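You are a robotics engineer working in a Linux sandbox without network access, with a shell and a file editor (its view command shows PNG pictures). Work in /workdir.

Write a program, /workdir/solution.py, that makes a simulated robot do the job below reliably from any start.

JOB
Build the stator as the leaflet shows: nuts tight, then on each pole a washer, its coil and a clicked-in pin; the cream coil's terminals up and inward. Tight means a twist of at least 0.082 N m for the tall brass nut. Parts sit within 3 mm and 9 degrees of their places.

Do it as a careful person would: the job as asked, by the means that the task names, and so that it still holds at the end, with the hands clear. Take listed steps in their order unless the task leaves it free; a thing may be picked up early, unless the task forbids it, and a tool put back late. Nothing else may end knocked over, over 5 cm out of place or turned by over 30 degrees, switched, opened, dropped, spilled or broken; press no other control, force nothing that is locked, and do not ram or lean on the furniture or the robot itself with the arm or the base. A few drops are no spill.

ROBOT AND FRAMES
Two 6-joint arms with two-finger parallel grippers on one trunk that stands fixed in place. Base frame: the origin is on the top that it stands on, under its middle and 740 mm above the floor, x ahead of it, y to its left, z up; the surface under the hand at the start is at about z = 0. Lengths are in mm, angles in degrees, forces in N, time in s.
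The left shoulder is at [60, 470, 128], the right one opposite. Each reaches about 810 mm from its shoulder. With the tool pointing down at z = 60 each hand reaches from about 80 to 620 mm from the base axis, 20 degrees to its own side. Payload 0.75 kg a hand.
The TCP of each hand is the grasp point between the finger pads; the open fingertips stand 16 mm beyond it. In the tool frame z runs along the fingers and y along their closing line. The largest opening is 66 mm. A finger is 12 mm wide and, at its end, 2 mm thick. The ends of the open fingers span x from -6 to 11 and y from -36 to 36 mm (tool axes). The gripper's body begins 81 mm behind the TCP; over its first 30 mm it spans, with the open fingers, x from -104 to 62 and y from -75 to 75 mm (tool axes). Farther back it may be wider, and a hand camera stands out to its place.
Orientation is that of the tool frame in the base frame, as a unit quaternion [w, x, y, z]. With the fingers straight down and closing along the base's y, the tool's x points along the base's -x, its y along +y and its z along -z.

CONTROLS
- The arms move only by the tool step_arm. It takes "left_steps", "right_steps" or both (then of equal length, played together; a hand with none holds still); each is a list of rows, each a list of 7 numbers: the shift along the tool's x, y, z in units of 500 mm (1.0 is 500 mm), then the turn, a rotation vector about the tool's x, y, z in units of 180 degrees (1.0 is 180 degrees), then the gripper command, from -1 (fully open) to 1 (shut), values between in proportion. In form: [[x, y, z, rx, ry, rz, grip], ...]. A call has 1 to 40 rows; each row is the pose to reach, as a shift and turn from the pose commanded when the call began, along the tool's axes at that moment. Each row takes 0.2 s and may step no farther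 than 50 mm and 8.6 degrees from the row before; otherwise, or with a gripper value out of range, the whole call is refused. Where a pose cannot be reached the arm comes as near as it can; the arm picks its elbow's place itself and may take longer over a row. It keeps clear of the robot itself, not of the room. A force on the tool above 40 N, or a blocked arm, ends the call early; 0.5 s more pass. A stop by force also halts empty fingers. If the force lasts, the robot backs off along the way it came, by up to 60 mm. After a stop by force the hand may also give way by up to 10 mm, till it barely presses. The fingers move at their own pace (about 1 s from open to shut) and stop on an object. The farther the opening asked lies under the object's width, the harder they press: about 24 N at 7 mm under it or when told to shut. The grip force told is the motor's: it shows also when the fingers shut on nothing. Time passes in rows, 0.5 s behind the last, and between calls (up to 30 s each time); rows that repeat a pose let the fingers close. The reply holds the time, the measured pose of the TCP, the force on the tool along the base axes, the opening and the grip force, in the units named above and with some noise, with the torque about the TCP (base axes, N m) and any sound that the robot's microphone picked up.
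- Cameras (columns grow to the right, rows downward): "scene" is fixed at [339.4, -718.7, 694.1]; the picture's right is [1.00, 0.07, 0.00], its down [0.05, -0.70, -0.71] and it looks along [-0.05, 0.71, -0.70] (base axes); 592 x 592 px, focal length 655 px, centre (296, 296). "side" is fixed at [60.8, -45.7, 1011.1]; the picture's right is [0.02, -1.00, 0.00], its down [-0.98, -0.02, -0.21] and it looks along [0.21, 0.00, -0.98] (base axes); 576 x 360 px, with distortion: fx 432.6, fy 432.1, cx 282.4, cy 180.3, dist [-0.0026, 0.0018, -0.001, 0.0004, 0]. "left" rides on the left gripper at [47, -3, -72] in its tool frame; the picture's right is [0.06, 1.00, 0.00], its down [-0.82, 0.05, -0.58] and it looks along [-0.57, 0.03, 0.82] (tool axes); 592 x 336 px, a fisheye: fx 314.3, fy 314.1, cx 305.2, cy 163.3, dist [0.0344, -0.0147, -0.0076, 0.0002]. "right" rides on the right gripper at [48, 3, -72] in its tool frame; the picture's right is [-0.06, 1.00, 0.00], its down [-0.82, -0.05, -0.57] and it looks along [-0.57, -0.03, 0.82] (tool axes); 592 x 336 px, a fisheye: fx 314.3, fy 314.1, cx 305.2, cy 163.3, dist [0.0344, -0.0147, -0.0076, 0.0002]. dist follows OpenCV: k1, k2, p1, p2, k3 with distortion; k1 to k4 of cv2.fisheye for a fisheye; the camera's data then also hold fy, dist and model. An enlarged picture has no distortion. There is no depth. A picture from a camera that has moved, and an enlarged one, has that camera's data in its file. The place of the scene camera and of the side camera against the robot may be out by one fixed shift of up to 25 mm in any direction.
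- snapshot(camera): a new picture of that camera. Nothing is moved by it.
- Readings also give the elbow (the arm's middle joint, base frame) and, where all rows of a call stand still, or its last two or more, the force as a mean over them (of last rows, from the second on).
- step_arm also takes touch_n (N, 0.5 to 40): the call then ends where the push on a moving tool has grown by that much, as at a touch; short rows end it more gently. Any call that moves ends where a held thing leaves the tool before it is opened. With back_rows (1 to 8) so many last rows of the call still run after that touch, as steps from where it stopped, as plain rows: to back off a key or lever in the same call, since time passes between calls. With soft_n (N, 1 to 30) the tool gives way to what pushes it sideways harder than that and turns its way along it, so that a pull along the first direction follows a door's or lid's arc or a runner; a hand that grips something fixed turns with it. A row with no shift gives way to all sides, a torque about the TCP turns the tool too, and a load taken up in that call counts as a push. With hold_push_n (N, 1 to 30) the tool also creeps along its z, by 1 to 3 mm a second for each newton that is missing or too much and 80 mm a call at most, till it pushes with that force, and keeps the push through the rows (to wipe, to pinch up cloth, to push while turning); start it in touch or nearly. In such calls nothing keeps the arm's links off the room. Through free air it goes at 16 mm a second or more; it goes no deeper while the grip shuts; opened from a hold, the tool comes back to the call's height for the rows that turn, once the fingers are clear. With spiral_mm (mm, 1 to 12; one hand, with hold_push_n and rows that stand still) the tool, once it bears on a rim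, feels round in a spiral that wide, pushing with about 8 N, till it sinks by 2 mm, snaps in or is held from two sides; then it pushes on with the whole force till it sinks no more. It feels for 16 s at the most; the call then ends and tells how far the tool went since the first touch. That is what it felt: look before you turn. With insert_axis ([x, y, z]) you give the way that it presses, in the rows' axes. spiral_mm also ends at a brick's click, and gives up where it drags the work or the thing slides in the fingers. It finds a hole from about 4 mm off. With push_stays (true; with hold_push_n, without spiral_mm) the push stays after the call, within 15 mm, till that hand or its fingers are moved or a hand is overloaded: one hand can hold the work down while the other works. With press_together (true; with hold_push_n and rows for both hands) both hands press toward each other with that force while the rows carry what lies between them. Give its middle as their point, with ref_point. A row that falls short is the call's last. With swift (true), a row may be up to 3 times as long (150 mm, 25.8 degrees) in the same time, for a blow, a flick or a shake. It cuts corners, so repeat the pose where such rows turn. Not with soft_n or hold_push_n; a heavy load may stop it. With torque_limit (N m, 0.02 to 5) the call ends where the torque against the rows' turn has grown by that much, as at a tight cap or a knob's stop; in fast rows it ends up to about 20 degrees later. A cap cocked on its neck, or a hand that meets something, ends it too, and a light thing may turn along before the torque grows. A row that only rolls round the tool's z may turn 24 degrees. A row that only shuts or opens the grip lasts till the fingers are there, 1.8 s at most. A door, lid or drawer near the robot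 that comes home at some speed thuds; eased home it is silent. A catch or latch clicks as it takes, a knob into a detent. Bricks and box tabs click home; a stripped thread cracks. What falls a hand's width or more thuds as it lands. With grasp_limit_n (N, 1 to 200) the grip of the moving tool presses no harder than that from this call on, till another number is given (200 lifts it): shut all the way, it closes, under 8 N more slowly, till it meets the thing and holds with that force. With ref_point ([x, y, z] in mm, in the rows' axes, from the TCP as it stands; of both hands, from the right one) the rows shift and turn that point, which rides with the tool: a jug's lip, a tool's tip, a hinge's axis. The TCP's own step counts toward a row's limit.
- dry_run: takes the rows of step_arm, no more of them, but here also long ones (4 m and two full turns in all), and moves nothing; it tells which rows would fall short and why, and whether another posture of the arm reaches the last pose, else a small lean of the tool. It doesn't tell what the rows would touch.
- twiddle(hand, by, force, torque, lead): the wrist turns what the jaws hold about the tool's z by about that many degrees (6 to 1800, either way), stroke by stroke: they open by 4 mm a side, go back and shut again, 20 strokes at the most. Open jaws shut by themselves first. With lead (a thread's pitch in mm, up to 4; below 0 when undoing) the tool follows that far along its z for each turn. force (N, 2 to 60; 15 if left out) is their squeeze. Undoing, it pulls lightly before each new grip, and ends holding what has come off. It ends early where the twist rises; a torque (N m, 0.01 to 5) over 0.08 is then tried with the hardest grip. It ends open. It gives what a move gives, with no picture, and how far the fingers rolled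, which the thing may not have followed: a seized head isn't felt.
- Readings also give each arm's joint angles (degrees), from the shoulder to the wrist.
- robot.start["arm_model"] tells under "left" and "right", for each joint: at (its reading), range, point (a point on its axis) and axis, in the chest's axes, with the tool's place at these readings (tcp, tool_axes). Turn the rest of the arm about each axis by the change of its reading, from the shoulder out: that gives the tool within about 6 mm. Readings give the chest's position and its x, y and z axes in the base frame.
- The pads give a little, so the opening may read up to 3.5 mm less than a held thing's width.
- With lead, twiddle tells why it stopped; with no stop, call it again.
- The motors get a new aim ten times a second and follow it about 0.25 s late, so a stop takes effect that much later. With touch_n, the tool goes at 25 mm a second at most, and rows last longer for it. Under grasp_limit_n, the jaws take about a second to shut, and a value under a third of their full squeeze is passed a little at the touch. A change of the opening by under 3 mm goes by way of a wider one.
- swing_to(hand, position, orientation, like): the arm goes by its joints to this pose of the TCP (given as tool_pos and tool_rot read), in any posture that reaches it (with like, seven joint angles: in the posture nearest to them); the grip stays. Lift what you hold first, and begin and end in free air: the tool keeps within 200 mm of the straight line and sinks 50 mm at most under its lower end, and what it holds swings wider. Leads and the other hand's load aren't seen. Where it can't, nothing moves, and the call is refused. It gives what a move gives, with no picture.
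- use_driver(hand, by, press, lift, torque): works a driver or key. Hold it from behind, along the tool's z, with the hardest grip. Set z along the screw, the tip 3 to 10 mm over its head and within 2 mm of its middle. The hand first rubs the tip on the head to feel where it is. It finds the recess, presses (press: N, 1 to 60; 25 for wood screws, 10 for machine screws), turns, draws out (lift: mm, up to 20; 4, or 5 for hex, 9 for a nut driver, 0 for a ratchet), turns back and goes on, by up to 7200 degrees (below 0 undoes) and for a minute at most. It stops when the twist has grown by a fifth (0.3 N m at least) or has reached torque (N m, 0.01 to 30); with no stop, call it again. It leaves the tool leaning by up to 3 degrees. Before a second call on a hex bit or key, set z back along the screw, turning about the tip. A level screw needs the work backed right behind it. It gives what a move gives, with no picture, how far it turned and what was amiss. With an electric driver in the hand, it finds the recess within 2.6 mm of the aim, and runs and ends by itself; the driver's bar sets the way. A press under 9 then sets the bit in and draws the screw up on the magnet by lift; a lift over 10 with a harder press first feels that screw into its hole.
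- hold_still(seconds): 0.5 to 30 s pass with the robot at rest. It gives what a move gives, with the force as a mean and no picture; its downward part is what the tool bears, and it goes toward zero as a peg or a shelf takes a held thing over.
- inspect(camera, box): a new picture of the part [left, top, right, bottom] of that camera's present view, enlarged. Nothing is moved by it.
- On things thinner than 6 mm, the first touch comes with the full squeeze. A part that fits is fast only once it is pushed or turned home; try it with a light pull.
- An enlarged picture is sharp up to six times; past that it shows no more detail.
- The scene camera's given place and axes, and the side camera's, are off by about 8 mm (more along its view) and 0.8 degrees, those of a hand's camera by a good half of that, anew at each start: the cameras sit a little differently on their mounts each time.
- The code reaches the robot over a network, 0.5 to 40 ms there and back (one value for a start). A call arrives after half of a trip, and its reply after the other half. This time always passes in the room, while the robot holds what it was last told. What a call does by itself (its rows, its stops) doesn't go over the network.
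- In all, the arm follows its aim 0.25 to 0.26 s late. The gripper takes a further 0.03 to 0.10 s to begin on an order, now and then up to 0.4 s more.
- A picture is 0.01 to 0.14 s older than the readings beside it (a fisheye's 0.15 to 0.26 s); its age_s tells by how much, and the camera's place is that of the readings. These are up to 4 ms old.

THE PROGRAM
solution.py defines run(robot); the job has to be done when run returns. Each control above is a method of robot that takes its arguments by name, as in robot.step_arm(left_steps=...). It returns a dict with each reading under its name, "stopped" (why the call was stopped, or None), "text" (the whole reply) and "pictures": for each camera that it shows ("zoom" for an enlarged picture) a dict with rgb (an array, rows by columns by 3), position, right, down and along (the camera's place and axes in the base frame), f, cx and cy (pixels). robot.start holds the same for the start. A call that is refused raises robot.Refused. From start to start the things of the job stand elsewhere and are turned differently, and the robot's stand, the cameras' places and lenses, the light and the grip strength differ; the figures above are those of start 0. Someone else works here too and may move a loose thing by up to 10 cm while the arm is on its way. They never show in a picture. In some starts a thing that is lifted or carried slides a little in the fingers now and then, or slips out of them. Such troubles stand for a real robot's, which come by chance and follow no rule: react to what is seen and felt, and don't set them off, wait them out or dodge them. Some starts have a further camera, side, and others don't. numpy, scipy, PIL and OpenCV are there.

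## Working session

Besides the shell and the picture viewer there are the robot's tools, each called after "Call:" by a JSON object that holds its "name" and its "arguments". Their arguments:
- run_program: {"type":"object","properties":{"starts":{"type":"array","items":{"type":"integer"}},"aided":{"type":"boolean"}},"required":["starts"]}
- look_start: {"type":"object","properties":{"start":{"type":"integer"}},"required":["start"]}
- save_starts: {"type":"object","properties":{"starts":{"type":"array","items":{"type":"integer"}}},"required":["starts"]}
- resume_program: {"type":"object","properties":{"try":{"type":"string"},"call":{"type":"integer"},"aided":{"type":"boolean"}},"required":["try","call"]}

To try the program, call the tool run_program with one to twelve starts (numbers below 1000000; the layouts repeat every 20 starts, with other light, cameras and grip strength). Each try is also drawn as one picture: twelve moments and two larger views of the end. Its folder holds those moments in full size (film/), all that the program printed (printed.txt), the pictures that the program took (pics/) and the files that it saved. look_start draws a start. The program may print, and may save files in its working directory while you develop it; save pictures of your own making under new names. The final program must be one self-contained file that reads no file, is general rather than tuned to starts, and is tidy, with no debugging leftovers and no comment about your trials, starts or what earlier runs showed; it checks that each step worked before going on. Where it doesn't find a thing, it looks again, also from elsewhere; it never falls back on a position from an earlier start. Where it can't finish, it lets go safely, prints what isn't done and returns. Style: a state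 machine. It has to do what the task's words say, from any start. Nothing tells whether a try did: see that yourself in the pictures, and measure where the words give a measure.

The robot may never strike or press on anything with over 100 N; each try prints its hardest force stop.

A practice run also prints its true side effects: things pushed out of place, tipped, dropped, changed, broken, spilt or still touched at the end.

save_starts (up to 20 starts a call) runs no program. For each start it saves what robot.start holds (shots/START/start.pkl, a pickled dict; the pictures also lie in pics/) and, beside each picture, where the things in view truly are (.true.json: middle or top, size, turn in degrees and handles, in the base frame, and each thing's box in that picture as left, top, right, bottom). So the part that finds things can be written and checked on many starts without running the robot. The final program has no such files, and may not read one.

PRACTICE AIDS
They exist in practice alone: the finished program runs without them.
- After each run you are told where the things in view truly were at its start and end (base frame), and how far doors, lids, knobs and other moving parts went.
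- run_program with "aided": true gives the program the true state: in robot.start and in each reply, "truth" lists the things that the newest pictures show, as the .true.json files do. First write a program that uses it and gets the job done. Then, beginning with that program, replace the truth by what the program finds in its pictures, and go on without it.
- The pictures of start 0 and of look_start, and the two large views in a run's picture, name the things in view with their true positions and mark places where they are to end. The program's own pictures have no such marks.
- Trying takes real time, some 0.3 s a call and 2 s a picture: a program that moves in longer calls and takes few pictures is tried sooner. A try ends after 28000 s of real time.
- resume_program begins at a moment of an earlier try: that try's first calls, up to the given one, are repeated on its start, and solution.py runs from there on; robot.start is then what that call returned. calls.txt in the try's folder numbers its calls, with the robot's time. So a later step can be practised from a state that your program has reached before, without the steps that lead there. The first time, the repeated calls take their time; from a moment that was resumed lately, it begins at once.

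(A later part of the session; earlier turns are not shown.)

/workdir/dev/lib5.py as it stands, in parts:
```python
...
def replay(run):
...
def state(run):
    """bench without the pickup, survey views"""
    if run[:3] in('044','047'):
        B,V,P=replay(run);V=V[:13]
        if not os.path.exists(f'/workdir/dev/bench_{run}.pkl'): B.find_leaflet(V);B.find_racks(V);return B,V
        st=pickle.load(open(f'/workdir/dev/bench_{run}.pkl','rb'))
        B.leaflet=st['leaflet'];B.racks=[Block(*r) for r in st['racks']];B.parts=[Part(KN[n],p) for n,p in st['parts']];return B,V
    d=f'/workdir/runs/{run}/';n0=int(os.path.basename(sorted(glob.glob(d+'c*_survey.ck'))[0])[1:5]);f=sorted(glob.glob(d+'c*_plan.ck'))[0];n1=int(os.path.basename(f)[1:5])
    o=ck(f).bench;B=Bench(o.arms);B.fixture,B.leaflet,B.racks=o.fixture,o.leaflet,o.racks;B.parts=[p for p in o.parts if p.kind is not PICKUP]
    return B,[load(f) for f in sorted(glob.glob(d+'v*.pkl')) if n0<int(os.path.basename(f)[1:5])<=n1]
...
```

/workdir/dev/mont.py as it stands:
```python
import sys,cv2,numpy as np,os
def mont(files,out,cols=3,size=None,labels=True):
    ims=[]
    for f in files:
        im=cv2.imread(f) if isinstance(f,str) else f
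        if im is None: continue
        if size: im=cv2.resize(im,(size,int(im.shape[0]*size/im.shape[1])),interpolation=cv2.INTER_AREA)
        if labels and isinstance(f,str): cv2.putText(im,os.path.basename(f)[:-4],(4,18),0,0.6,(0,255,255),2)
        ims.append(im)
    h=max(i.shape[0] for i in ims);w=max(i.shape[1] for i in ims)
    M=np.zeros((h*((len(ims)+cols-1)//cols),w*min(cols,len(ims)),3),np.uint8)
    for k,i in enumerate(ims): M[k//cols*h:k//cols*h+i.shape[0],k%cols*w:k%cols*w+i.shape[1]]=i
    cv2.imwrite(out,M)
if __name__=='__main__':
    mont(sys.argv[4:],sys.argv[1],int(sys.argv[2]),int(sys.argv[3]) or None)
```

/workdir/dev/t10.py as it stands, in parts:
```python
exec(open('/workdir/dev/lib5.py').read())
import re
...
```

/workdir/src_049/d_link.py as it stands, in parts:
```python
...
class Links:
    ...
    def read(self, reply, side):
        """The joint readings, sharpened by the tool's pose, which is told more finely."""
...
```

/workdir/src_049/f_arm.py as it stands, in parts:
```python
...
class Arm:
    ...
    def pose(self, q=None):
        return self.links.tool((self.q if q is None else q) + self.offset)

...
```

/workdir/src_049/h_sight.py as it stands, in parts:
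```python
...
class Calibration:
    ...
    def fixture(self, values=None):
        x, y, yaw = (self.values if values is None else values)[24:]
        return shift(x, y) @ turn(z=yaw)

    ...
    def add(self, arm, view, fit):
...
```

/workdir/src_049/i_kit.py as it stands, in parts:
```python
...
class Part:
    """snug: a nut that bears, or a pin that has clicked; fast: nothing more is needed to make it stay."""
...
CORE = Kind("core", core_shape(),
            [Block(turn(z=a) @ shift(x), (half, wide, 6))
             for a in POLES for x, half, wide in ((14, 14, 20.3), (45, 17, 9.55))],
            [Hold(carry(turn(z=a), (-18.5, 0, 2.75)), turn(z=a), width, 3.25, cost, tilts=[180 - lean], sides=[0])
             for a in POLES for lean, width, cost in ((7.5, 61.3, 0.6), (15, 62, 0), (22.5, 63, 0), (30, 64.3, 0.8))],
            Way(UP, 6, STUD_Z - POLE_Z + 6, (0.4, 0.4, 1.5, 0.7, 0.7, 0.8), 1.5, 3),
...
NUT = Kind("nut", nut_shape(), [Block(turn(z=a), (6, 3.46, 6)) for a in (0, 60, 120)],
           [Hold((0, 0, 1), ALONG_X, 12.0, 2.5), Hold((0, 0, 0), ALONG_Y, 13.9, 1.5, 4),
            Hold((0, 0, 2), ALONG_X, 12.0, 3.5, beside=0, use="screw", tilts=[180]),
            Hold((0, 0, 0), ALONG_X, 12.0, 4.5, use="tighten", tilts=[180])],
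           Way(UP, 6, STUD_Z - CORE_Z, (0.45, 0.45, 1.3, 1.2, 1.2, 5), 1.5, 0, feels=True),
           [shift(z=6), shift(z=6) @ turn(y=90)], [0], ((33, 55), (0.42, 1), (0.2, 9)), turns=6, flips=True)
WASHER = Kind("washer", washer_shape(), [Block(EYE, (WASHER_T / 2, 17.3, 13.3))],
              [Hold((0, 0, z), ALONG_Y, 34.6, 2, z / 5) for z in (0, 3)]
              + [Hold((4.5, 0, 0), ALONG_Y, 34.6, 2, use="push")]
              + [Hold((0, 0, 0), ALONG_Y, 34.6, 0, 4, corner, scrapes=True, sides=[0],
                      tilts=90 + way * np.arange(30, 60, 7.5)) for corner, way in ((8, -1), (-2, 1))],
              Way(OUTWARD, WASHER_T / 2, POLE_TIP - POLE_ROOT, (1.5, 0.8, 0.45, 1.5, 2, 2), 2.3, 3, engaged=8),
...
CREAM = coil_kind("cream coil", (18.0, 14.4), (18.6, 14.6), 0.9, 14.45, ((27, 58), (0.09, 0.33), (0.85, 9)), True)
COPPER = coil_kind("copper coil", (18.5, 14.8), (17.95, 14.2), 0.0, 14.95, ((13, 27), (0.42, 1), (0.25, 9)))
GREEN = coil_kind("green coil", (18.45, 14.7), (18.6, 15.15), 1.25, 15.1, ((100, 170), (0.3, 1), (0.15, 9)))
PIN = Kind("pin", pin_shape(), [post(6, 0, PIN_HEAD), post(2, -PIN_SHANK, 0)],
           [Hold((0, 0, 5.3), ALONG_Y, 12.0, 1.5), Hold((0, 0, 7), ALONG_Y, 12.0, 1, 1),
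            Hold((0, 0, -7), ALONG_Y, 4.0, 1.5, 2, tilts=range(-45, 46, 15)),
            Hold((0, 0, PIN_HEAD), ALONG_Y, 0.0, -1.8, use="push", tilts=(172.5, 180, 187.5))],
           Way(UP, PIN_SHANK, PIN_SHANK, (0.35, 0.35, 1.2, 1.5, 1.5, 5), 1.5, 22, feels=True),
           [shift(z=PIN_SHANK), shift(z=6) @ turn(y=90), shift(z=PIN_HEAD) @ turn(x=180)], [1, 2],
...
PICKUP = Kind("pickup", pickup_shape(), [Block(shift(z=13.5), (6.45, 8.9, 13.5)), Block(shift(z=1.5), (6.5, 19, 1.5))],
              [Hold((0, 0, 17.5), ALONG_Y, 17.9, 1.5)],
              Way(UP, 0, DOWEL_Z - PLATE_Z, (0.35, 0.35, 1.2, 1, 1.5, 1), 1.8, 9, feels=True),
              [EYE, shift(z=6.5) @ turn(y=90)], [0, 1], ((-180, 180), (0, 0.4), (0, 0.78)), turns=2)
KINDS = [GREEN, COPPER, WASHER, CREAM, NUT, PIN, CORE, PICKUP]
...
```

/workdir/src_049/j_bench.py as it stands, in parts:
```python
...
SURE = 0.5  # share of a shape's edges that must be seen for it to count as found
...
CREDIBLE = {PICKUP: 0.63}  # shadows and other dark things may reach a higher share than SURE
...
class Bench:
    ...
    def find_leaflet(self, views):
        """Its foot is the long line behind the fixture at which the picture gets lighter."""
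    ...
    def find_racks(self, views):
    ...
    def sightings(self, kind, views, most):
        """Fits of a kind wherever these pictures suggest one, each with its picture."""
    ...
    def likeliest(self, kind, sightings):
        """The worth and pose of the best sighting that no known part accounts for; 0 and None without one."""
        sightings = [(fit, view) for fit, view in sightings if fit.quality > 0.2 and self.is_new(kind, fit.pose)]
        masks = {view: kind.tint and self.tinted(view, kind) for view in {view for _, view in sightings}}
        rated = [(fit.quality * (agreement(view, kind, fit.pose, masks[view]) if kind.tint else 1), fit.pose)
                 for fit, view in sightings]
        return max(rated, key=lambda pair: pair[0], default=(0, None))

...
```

View /workdir/runs/049_start83/film.png

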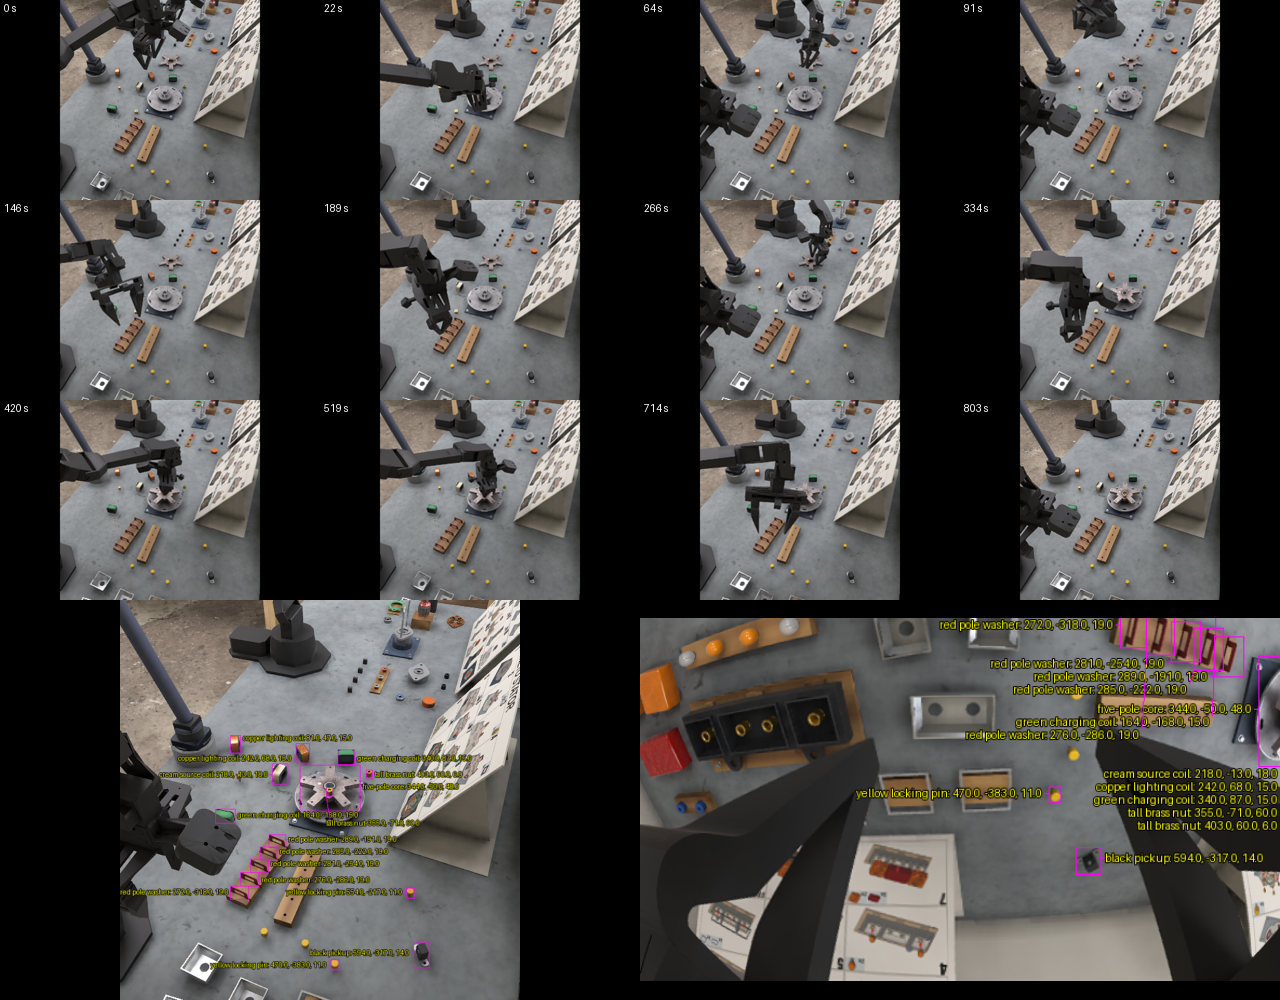

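View /workdir/runs/049_start91/film.png

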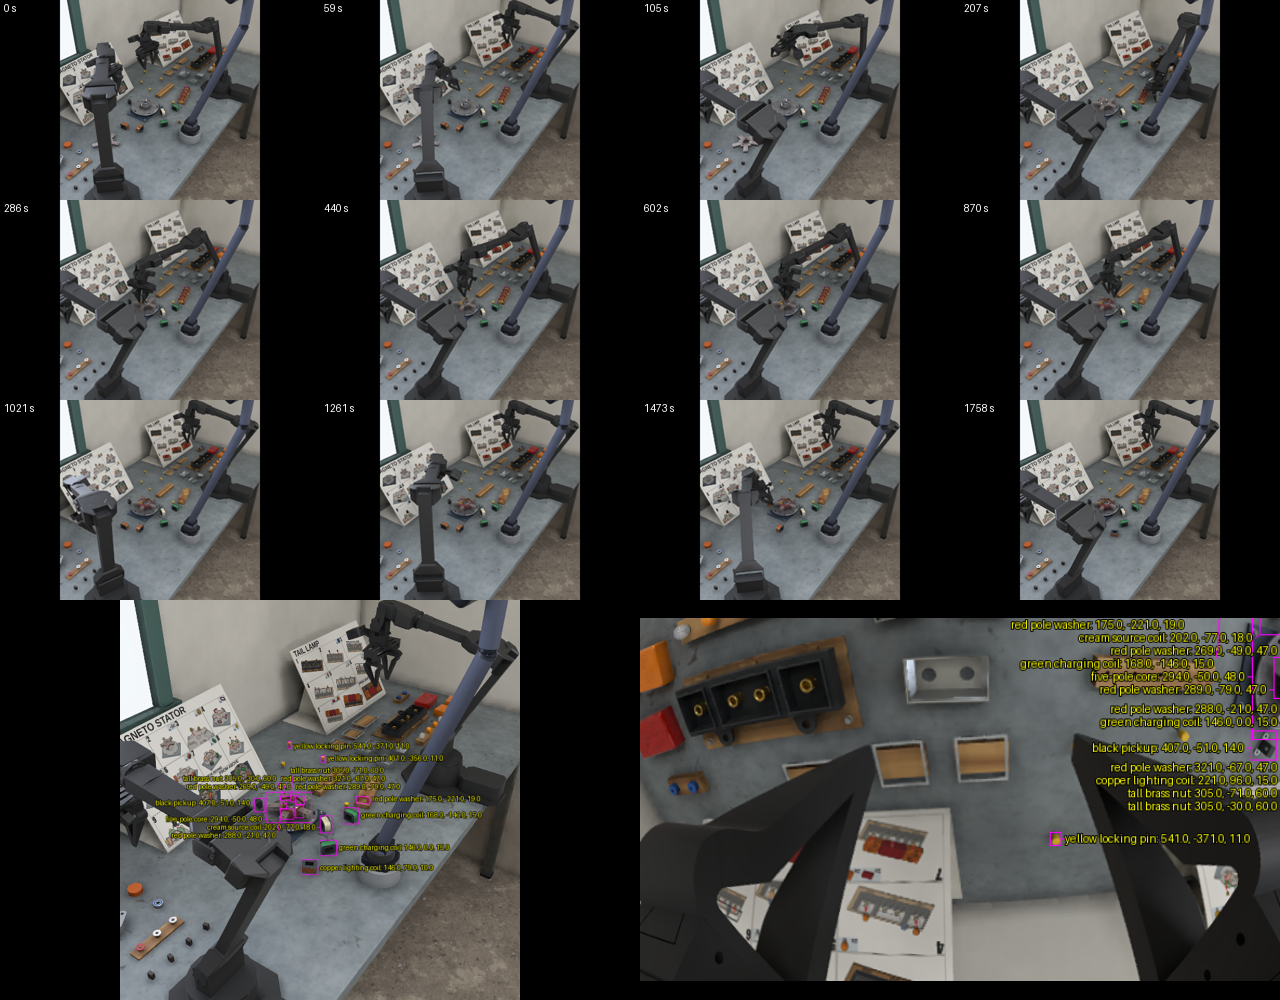

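```bash
cd /workdir && sed -i "s/in('044','047')/in('044','047','049')/" dev/lib5.py && cat > dev/t20.py <<'E'
exec(open('/workdir/dev/lib5.py').read())
run=sys.argv[1];B,V,P=replay(run);V=V[:15]
print([v.no for v in V],B.fixture[:3,3])
B.find_leaflet(V);B.find_racks(V)
print('racks',[(r.pose[:2,3].round(),r.half.round()) for r in B.racks])
for kind in KINDS:
    n={GREEN:2,COPPER:2,WASHER:5,CREAM:1,NUT:2,PIN:5,CORE:1,PICKUP:1}[kind]
    S=B.sightings(kind,V,150 if kind is PICKUP else 10*n+16)
    for _ in range(n+1):
        w,p=B.likeliest(kind,S)
        print(kind.name,'%.2f'%w,None if p is None else p[:3,3].round(),end='; ')
        if w>CREDIBLE.get(kind,SURE) and _<n: B.add(Part(kind,p))
        else: break
    print(flush=True)
pickle.dump(dict(leaflet=B.leaflet,racks=[(r.pose,r.half) for r in B.racks],parts=[(p.kind.name,p.pose) for p in B.parts]),open(f'/workdir/dev/bench_{run}.pkl','wb'))
E
(timeout 200 python dev/t20.py 049_start83 > dev/o1.txt 2>&1 &) ; (timeout 200 python dev/t20.py 049_start91 > dev/o2.txt 2>&1 &) ; cat dev/lib4.py | head -30
python - <<'E'
import glob,os,json,sys
sys.path.insert(0,'/workdir/dev')
from mont import mont
def L(run): return sorted(glob.glob(f'runs/{run}/pics/*_zoom.png'),key=lambda f:int(os.path.basename(f).split('_')[0]))
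n=lambda f:int(os.path.basename(f).split('_')[0])
a=[f for f in L('049_start83') if 33<=n(f)<=112]
mont(a[:35],'dev/m.jpg',7,280)
a=[f for f in L('049_start91') if 600<=n(f)<=645 or 832<=n(f)<=845 or 864<=n(f)<=1023]
print(len(a));mont(a[:56],'dev/m2.jpg',8,240)
E
```

```text
exec(open('/workdir/dev/lib3.py').read())
class Pose: pass
class Dummy:
    class Refused(Exception): pass
def ck(path):
    class U(pickle.Unpickler):
        def persistent_load(s,k): return Dummy() if k=='robot' else globals()[k[6:]] if k.startswith('class ') else State[k[6:]] if k.startswith('state ') else [x for x in KINDS if x.name==k][0]
    if not os.path.exists(path): path=sorted(glob.glob(path+'*.ck'))[-1]
    return U(open(path,'rb')).load()[1]
46
```

View /workdir/dev/m.jpg

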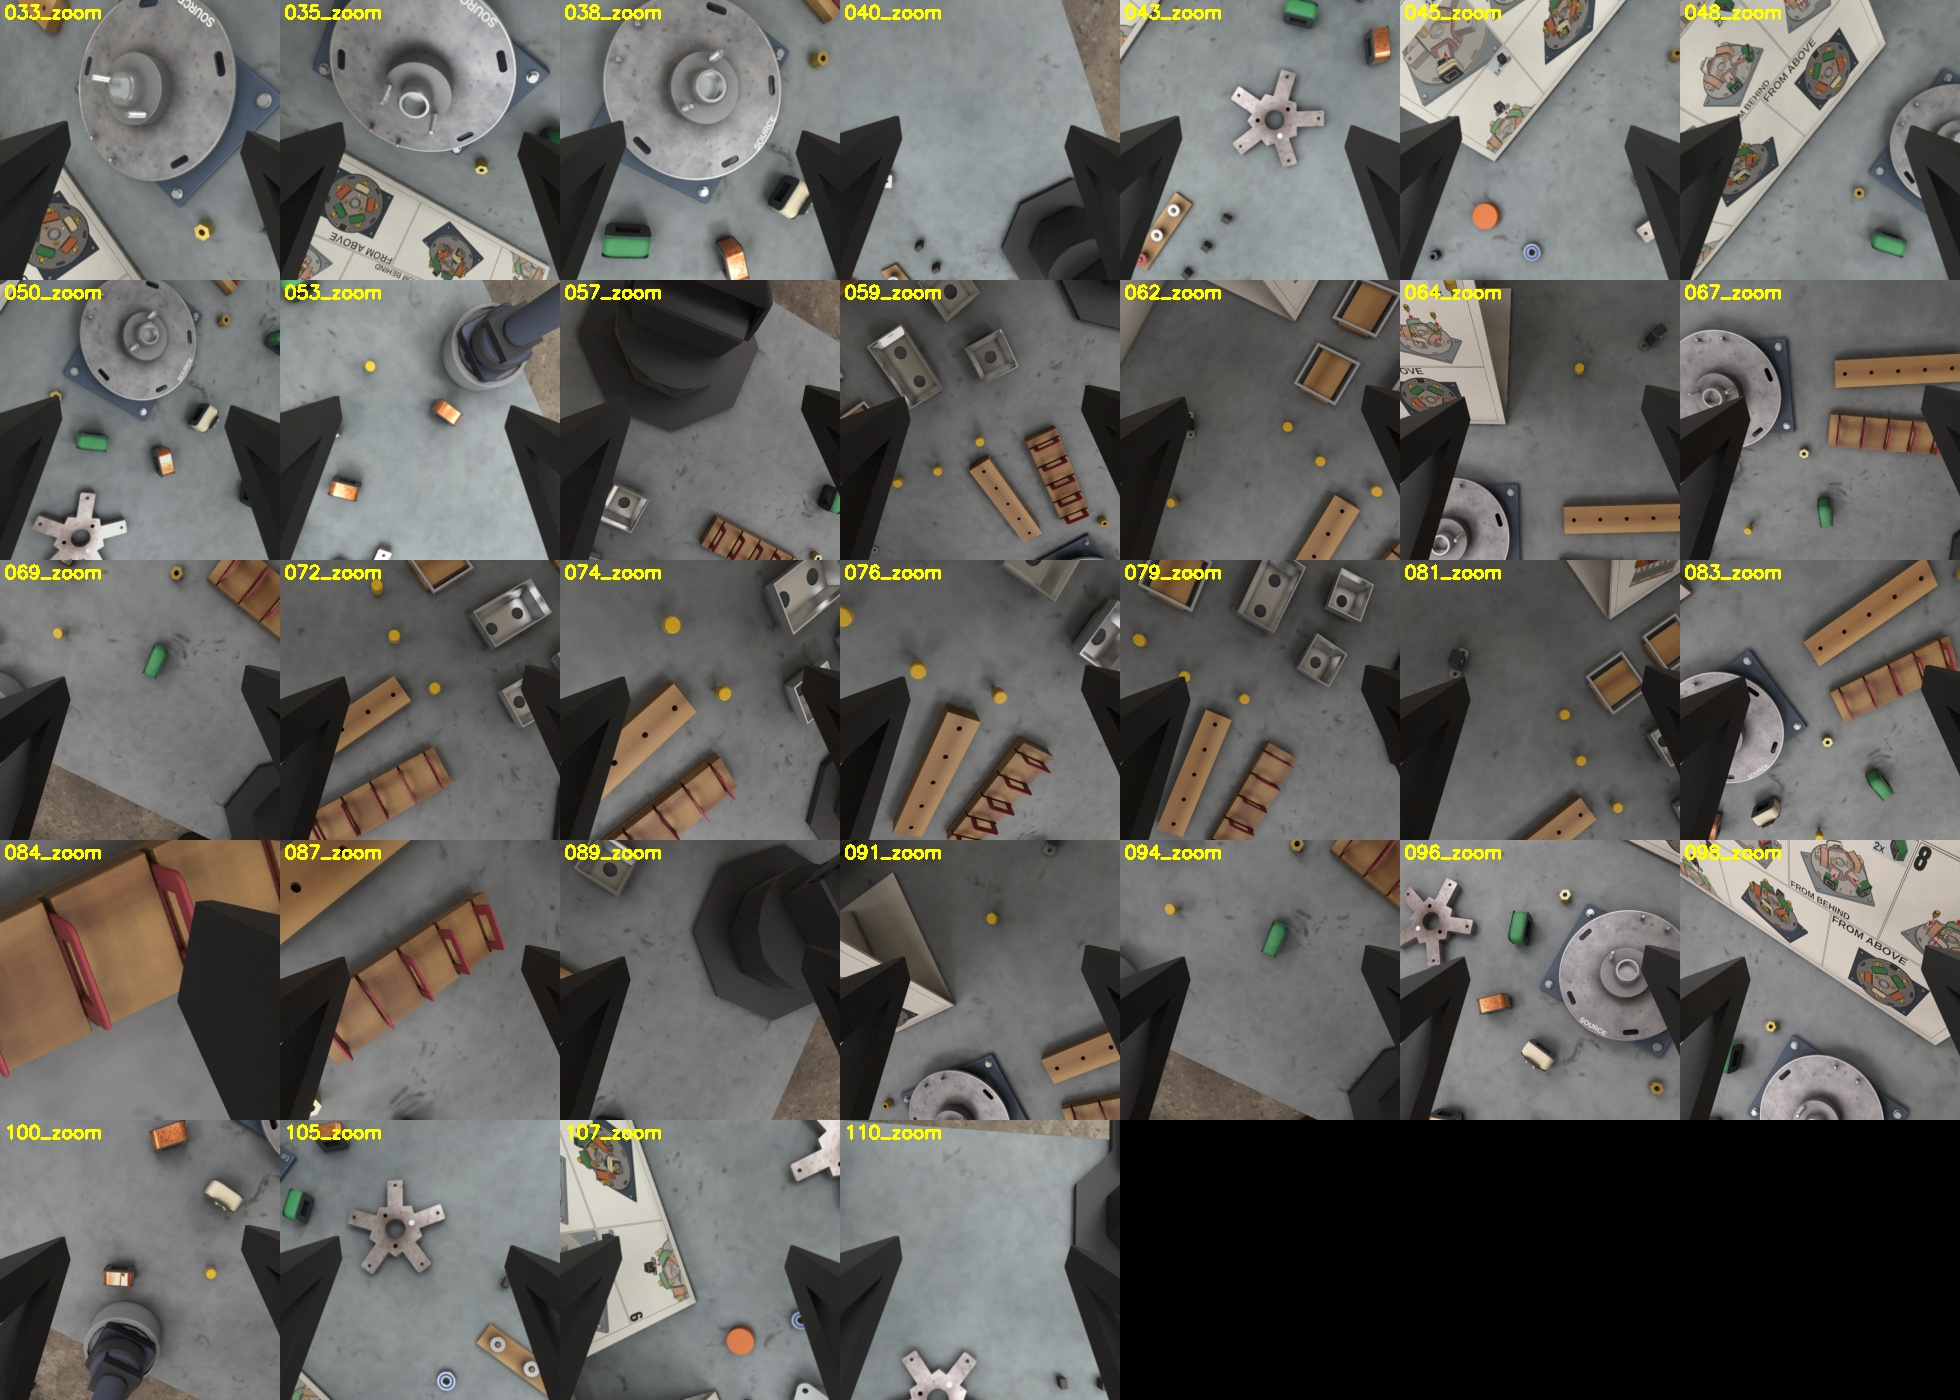

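View /workdir/dev/m2.jpg

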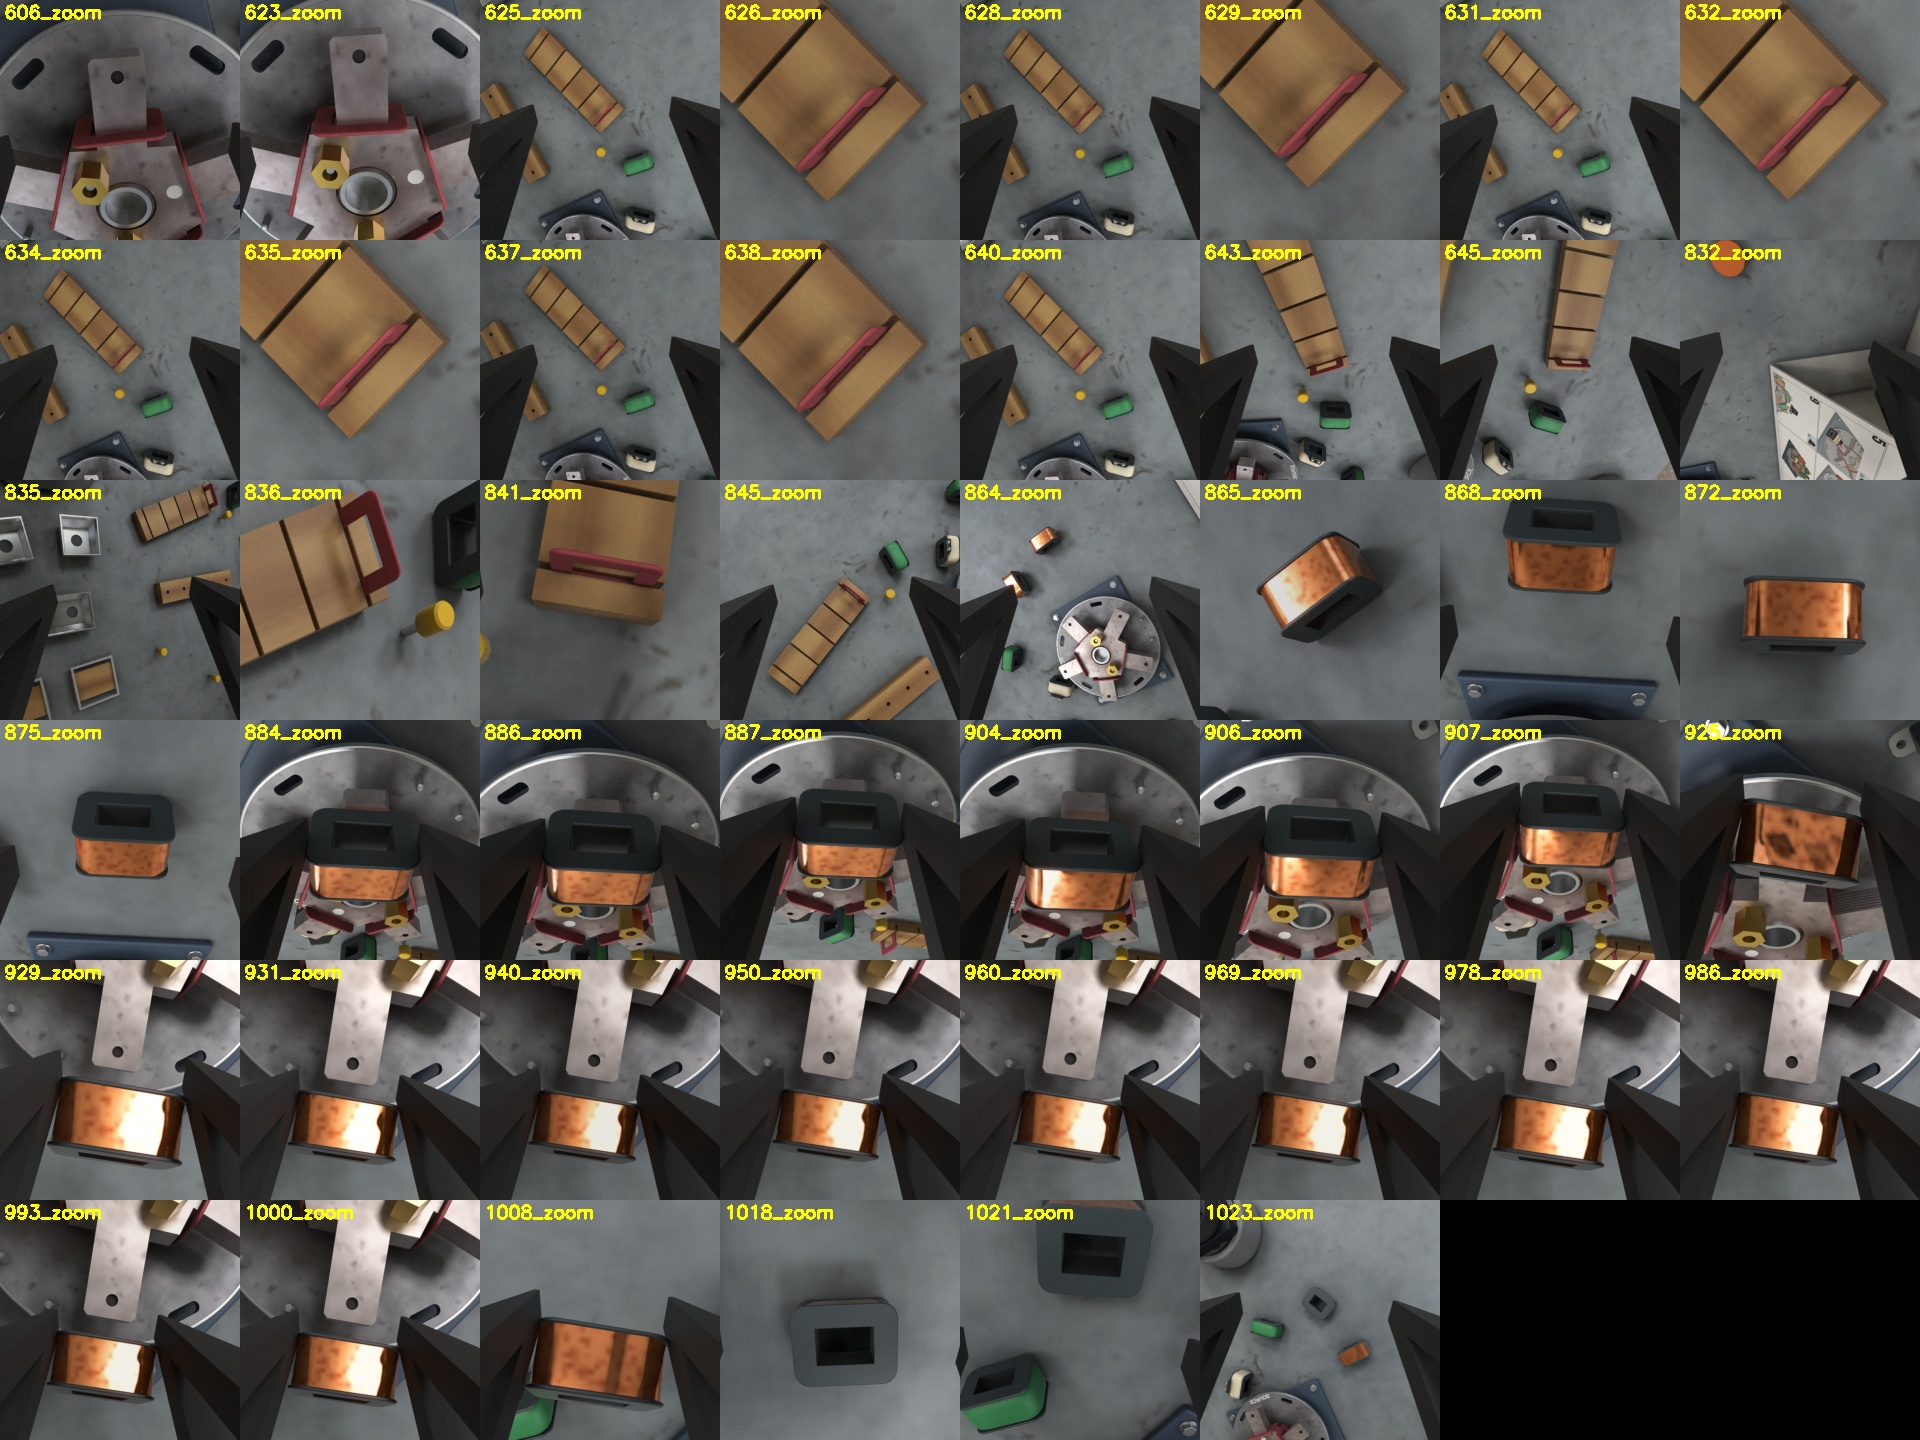

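```bash
cd /workdir && sleep 20; cat dev/o1.txt dev/o2.txt; cat src/k_plan.py
```

```text
[40, 43, 45, 48, 50, 53, 57, 59, 62, 64, 67, 69, 72, 74, 76] [346.79 -52.12   0.  ]
racks [(array([ 362., -266.]), array([77., 17.,  6.])), (array([ 281., -254.]), array([25., 78.,  6.]))]
green coil 0.83 [339.  84.  15.]; green coil 0.76 [ 162. -169.   15.]; green coil 0.00 None; 
copper coil 0.77 [243.  65.  15.]; copper coil 0.67 [79. 48. 15.]; copper coil 0.52 [ 454. -460.   10.]; 
washer 0.93 [ 270. -320.   19.]; washer 0.93 [ 284. -224.   19.]; washer 0.89 [ 280. -259.   18.]; washer 0.77 [ 287. -192.   19.]; washer 0.77 [ 274. -289.   18.]; washer 0.16 [ 293. -210.   14.]; 
cream coil 0.87 [218. -16.  14.]; cream coil 0.60 [ 274. -529.   10.]; 
[38, 41, 43, 45, 48, 50, 55, 58, 60, 63, 65, 67, 70] [298.09 -49.71   0.  ]
racks [(array([ 316., -262.]), array([77., 19.,  6.])), (array([ 197., -279.]), array([79., 25.,  6.]))]
green coil 0.76 [146.  -0.  15.]; green coil 0.73 [ 169. -145.   15.]; green coil 0.00 None; 
copper coil 0.63 [220.  96.  15.]; copper coil 0.55 [293. 125.  15.]; copper coil 0.51 [ 194. -222.   28.]; 
washer 0.97 [ 211. -344.   19.]; washer 0.97 [ 176. -220.   18.]; washer 0.94 [ 188. -248.   18.]; washer 0.88 [ 194. -283.   19.]; washer 0.71 [ 203. -312.   18.]; washer 0.19 [ 219. -269.   18.]; 
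cream coil 0.77 [203. -75.  15.]; cream coil 0.49 [ 220. -451.   10.]; 
# ---------------------------------------------------------------------------------------------
# Choosing part, arm and grip. A cost of about 1 is comfortable, and inf cannot be done.
# ---------------------------------------------------------------------------------------------

HOVER, STAND_OFF = 34.0, 6.5  # mm above a grasp or seat; mm before a part engages
PICK_MARGIN, RELEASE_MARGIN = 10.0, 5.0  # mm by which the fingers open wider than a part
SET_DOWN_COST = 3.0
SAME_POSTURE = np.array([6, 12, 12, 12, 12, 20])  # degrees; one that was tried in vain costs more
FINGER_POINTS = finger_points(0.0)
FINGER_SIDES = np.repeat([0.5, -0.5], len(FINGER_POINTS) // 2)[:, None] * [0, 1, 0]


def lack(value, wanted, scale):
    return (np.maximum(wanted - value, 0) / scale) ** 2


def arm_cost(arm, tools, blocks, burden):
    """The cost of working with the tool at each of these poses, coming from above;
    burden: the N m that a load puts on the shoulder."""
    cost = np.full(len(tools), np.inf)
    lean = np.arccos(np.clip(-tools[:, 2, 2], -1, 1)) / RAD
    rows = np.flatnonzero((lean < 62) & (np.abs(tools[:, 2, 1]) < 0.42))
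    q, spare = arm.solve(np.array([tools[rows], shift(z=HOVER) @ tools[rows]]))
    spare, slack, wrist = spare.min(0), arm.links.slack(q).min(0), q[..., 4].min(0)
    power = STRENGTH + arm.own_torques(q[0])[:, 1] - burden
    ok = (spare > 2) & (slack > 5) & (wrist > 14) & (power > 0) & (np.abs(q[0] - q[1]).max(-1) < 40)
    if ok.any():
        rows, room = rows[ok], body_room(arm, q[0, ok], blocks)
        reach = norm(tools[rows, :3, 3] - arm.links.shoulder)
        again = sum(np.abs((q[0, ok] - other) / SAME_POSTURE).max(1) < 1 for other in arm.tried)
        cost[rows] = ((lean[rows] / 25) ** 2 + (reach / 650) ** 2 + lack(spare[ok], 22, 7) + lack(slack[ok], 25, 10)
                      + lack(wrist[ok], 30, 12) + lack(power[ok], 0.9, 0.3) + lack(room, 20, 8) + 1.5 * again)
        cost[rows[room < 3]] = np.inf
    return cost


def leverage(arm, pose):
    """N m on the shoulder for each N that hangs at a pose."""
    return norm((pose[:3, 3] - arm.links.shoulder)[:2]) * 1e-3


def finger_room(tools, widths, margin, blocks):
    """Room round fingers that are shut on these widths, or open by a margin more."""
    points = np.hstack([FINGER_POINTS + FINGER_SIDES * (widths + extra)[:, None, None] for extra in (0.5, margin)])
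    points = placed(tools, points)
    return np.minimum(clearance(points, blocks, most=3.2), points[..., 2].min(1)) if len(tools) else np.zeros(0)


def loose_cost(arm, pose, grips, widths, blocks, margin=PICK_MARGIN, least=0.5, weight=0.0):
    """The cost of taking or leaving a part at a pose, for each grip."""
    cost = arm_cost(arm, pose @ grips, blocks, weight * leverage(arm, pose))
    rows = np.flatnonzero(cost < np.inf)
    tight, wide = (finger_room(pose @ grips[rows], widths[rows], extra, blocks) for extra in (min(margin, 4), margin))
    cost[rows] += np.where(tight < least, np.inf, lack(wide, least + 2.5, 1.5))
    return cost


def seat_cost(arm, kind, seat, grips, widths, blocks):
    """The cost of bringing a part to its seat, for each grip; and how short the fingers must stop."""
    way = kind.way
    cost = np.maximum(arm_cost(arm, seat @ grips, blocks, kind.weight * leverage(arm, seat)),
                      loose_cost(arm, way.at(seat, way.entry + STAND_OFF), grips, widths, blocks, 1.0))
    slant = np.arccos(unit((seat @ grips @ arm.mount)[:, :3, 3] - seat[:3, 3])[:, 2]) / RAD
    cost += lack(slant, 38, 12) + lack(62, slant, 10)
    stops, room = np.full(len(grips), np.inf), np.zeros(len(grips))
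    for depth in np.arange(0, min(way.entry - way.engaged, 14), 1.5):
        rows = np.flatnonzero((cost < np.inf) & (stops == np.inf))
        room[rows] = finger_room(way.at(seat, depth) @ grips[rows], widths[rows], RELEASE_MARGIN, blocks)
        stops[rows[room[rows] > 0]] = depth
    return cost + np.where(stops > 0, 2.5 + stops / 6, lack(room, 2.5, 1.5)), stops


class Task:
    """One grasp. The part goes to its seat, or to a spot on the way; if it is on its seat, it goes home."""

    def __init__(self, arm, part, seat, grip, hold, spot=None):
        self.arm, self.part, self.seat, self.grip, self.hold, self.spot = arm, part, seat, grip, hold, spot
        self.held, self.target, self.stop, self.misses, self.clicks = None, None, 0.0, 0, arm.clicks


class Planner:
    """Works on tables of costs by arm, symmetry and grip; all but the symmetry stay the same in a task."""

    def __init__(self, bench, kind):
        self.bench, self.kind, self.arms = bench, kind, bench.arms
        self.grips = (kind.twins[:, None] @ kind.grips).reshape(-1, 4, 4)
        self.widths = np.tile([hold.width for hold in kind.holds], len(kind.twins))
        self.own = np.array([hold.cost for hold in kind.holds])
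        self.carrying = self.own + [np.inf if hold.use else 0 for hold in kind.holds]
        self.stages = None

    def table(self, cost_of):
        return np.array([cost_of(arm) for arm in self.arms]).reshape(2, len(self.kind.twins), -1)

    def loose(self, pose, part=None, squeeze=0.0):
        blocks = self.bench.blocks(part)
        return self.table(lambda arm: loose_cost(arm, pose, self.grips, self.widths, blocks,
                                                 least=0.5 - squeeze, weight=self.kind.weight))

    def seated(self, seat, part=None):
        pose, blocks = self.bench.seat_pose(seat), self.bench.blocks(part)
        return self.table(lambda arm: seat_cost(arm, self.kind, pose, self.grips, self.widths, blocks)[0])

    def free_spots(self, count=7):
        """Clear places on the table, first those that both arms reach best."""
        points = lattice(np.arange(110, 500, 20), self.bench.fixture[1, 3] + np.arange(-280, 281, 20), [8])
        room = np.min([block.distance(points) for block in self.bench.blocks()], 0)
        points = points[room > min(self.kind.size + 22, 74)]
        far = np.max([norm(points - arm.links.shoulder) for arm in self.arms], 0) + lack(norm(points), 170, 5)
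        spots = []
        for point in points[np.argsort(far)]:
            if len(spots) < count and all(norm(point - spot) > 70 for spot in spots):
                spots.append(point)
        return [shift(*spot[:2]) for spot in spots]

    def staging(self):
        """Poses in which the part can be set down, and the cost of holding it there."""
        if self.stages is None:
            poses = [spot @ pose for spot in self.free_spots() for rest in self.kind.stands
                     for pose in self.kind.stances(rest, 20)]
            self.stages = poses, np.array([self.loose(pose) for pose in poses])
        return self.stages

    def by_stage(self, seated):
        """For each stage, the cost of taking the part from there to its seat, by one more stage at most."""
        costs = self.staging()[1].min(2)
        onward = (costs + self.carrying + seated).min((1, 2)) + SET_DOWN_COST
        seated = np.minimum(seated, (costs + onward[:, None, None]).min(0))
        return (costs + self.carrying + seated).min((1, 2)) + SET_DOWN_COST

    def route(self, part, seat, taking, seating):
        """The cheapest task that brings a part to or towards a seat, and its cost."""
        begin = taking.min(1) + self.carrying
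        cost, ending, spot = begin + seating.min(1), seating, None
        if cost.min() > 7 + 4 * part.set_downs and self.kind.stands and self.staging()[0]:
            poses, costs = self.staging()
            staged = begin + costs.min(2) + self.by_stage(seating.min(1))[:, None, None] + 4 * part.set_downs
            if staged.min() < cost.min():
                k = staged.min((1, 2)).argmin()
                cost, ending, spot = staged[k], costs[k], poses[k]
        side, k = np.unravel_index(cost.argmin(), cost.shape)
        first, last = (self.kind.twins[costs[side, :, k].argmin()] for costs in (taking, ending))
        task = Task(self.arms[side], part, seat, last @ self.kind.grips[k], self.kind.holds[k], spot)
        return cost.min(), task, part.pose @ first @ inv(last)

    def bring(self, parts, seats, squeeze):
        """Pairs loose parts with open seats. Gives the easiest pair's task, or a part that has none.
        squeeze: the mm by which the fingers may have to wedge their way in beside a part."""
        takings = [self.loose(part.pose, part, squeeze) for part in parts]
        seatings = [self.seated(seat) for seat in seats]
        routes = [[self.route(part, seat, taking, seating) for seat, seating in zip(seats, seatings)]
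                  for part, taking in zip(parts, takings)]
        costs = np.minimum([[route[0] for route in row] for row in routes], 1e3)
        row, column = min(zip(*linear_sum_assignment(costs)), key=lambda pair: costs[pair])
        if costs[row, column] == 1e3:
            return None, parts[row]
        _, task, task.part.pose = routes[row][column]
        return task, task.part

    def finish(self, seat):
        """The task that pushes or screws home a part that is on its seat."""
        part, blocks, home = seat.part, self.bench.blocks(seat.part), self.bench.seat_pose(seat)
        home = home @ turn(z=heading((inv(home) @ part.pose)[:, 0])) if self.kind is NUT else home
        cost = self.own + self.table(lambda arm: sum(
            loose_cost(arm, pose, self.grips, self.widths, blocks, RELEASE_MARGIN + 2, least)
            for pose, least in ((part.pose, 0.0), (home, -1.2))))
        use = {(NUT, False): "screw", (NUT, True): "tighten", (PIN, True): "push"}.get((self.kind, part.snug))
        cost += [0 if use in (None, hold.use) else np.inf for hold in self.kind.holds]
        side, twin, k = np.unravel_index(cost.argmin(), cost.shape)
        grip = self.kind.twins[twin] @ self.kind.grips[k]
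        return Task(self.arms[side], part, seat, grip, self.kind.holds[k]) if cost.min() < np.inf else None

    def reseat(self, task, seats):
        """Settles to which seat, and turned which way, a held part goes; tells whether any will do."""
        grips, blocks = self.kind.twins @ inv(task.held), self.bench.blocks(task.part)
        widths = np.full(len(grips), task.hold.width)
        seats = sorted(seats, key=lambda seat: seat is not task.seat)
        costs, stops = np.swapaxes([seat_cost(task.arm, self.kind, self.bench.seat_pose(seat), grips, widths, blocks)
                                    for seat in seats], 0, 1)
        costs[0, 0] -= 5
        row, k = np.unravel_index(costs.argmin(), costs.shape)
        task.seat, task.held, task.stop = seats[row], inv(grips[k]), stops[row, k]
        return costs.min() < np.inf

    def put_aside(self, task):
        """A pose on the table in which the part can be left as it is held now; if need be, one that topples."""
        grip, width, blocks = inv(task.held), np.array([task.hold.width]), self.bench.blocks(task.part)
        hanging = turn(y=180) @ frame(task.held[:3, :3])
        hanging = shift(z=-carry(hanging, self.kind.corners)[:, 2].min()) @ hanging
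        for rests in (self.kind.stands, self.kind.rests[1:], [hanging]):
            poses = np.array([turn(z=yaw) @ rest @ twin for yaw in range(0, 360, 30) for rest in rests
                              for twin in self.kind.twins])
            for spot in self.free_spots(12) if rests else ():
                cost = loose_cost(task.arm, spot, poses @ grip, np.repeat(width, len(poses)), blocks,
                                  RELEASE_MARGIN, -2, self.kind.weight)
                if cost.min() < 12:
                    return spot @ poses[cost.argmin()]
        return None
```

```bash
cd /workdir && sleep 10; cat dev/o1.txt dev/o2.txt; cat runs/049_start83/calls.txt | sed -n '60,75p' | cut -c1-150
```

```text
[40, 43, 45, 48, 50, 53, 57, 59, 62, 64, 67, 69, 72, 74, 76] [346.79 -52.12   0.  ]
racks [(array([ 362., -266.]), array([77., 17.,  6.])), (array([ 281., -254.]), array([25., 78.,  6.]))]
green coil 0.83 [339.  84.  15.]; green coil 0.76 [ 162. -169.   15.]; green coil 0.00 None; 
copper coil 0.77 [243.  65.  15.]; copper coil 0.67 [79. 48. 15.]; copper coil 0.52 [ 454. -460.   10.]; 
washer 0.93 [ 270. -320.   19.]; washer 0.93 [ 284. -224.   19.]; washer 0.89 [ 280. -259.   18.]; washer 0.77 [ 287. -192.   19.]; washer 0.77 [ 274. -289.   18.]; washer 0.16 [ 293. -210.   14.]; 
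cream coil 0.87 [218. -16.  14.]; cream coil 0.60 [ 274. -529.   10.]; 
nut 0.88 [ 256. -144.    6.]; nut 0.49 [402.  57.   6.]; 
pin 0.84 [ 340. -373.   11.]; pin 0.79 [137. -52.  11.]; pin 0.79 [ 552. -220.   11.]; pin 0.75 [ 467. -386.   11.]; pin 0.75 [ 411. -370.   11.]; pin 0.73 [402.  55.  11.]; 
[38, 41, 43, 45, 48, 50, 55, 58, 60, 63, 65, 67, 70] [298.09 -49.71   0.  ]
racks [(array([ 316., -262.]), array([77., 19.,  6.])), (array([ 197., -279.]), array([79., 25.,  6.]))]
green coil 0.76 [146.  -0.  15.]; green coil 0.73 [ 169. -145.   15.]; green coil 0.00 None; 
copper coil 0.63 [220.  96.  15.]; copper coil 0.55 [293. 125.  15.]; copper coil 0.51 [ 194. -222.   28.]; 
washer 0.97 [ 211. -344.   19.]; washer 0.97 [ 176. -220.   18.]; washer 0.94 [ 188. -248.   18.]; washer 0.88 [ 194. -283.   19.]; washer 0.71 [ 203. -312.   18.]; washer 0.19 [ 219. -269.   18.]; 
cream coil 0.77 [203. -75.  15.]; cream coil 0.49 [ 220. -451.   10.]; 
nut 0.80 [ 93. -63.   6.]; nut 0.79 [ 102. -276.    6.]; nut 0.40 [ 393. -208.    6.]; 
pin 0.75 [ 390. -214.   11.]; pin 0.75 [ 480. -251.   11.]; pin 0.74 [ 204. -181.   11.]; pin 0.73 [ 543. -368.   11.]; pin 0.73 [ 403. -354.   11.]; pin 0.15 [ 482. -256.   11.]; 
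60 154.1 s inspect
61 157.0 s step_arm
62 157.0 s inspect
63 159.9 s step_arm
64 159.9 s inspect
65 160.9 s inspect
66 165.9 s step_arm
67 165.9 s inspect
68 168.9 s step_arm
69 168.9 s inspect
70 172.1 s step_arm
71 172.1 s inspect
72 175.3 s step_arm
73 175.3 s inspect
74 177.8 s step_arm
75 177.8 s inspect
```

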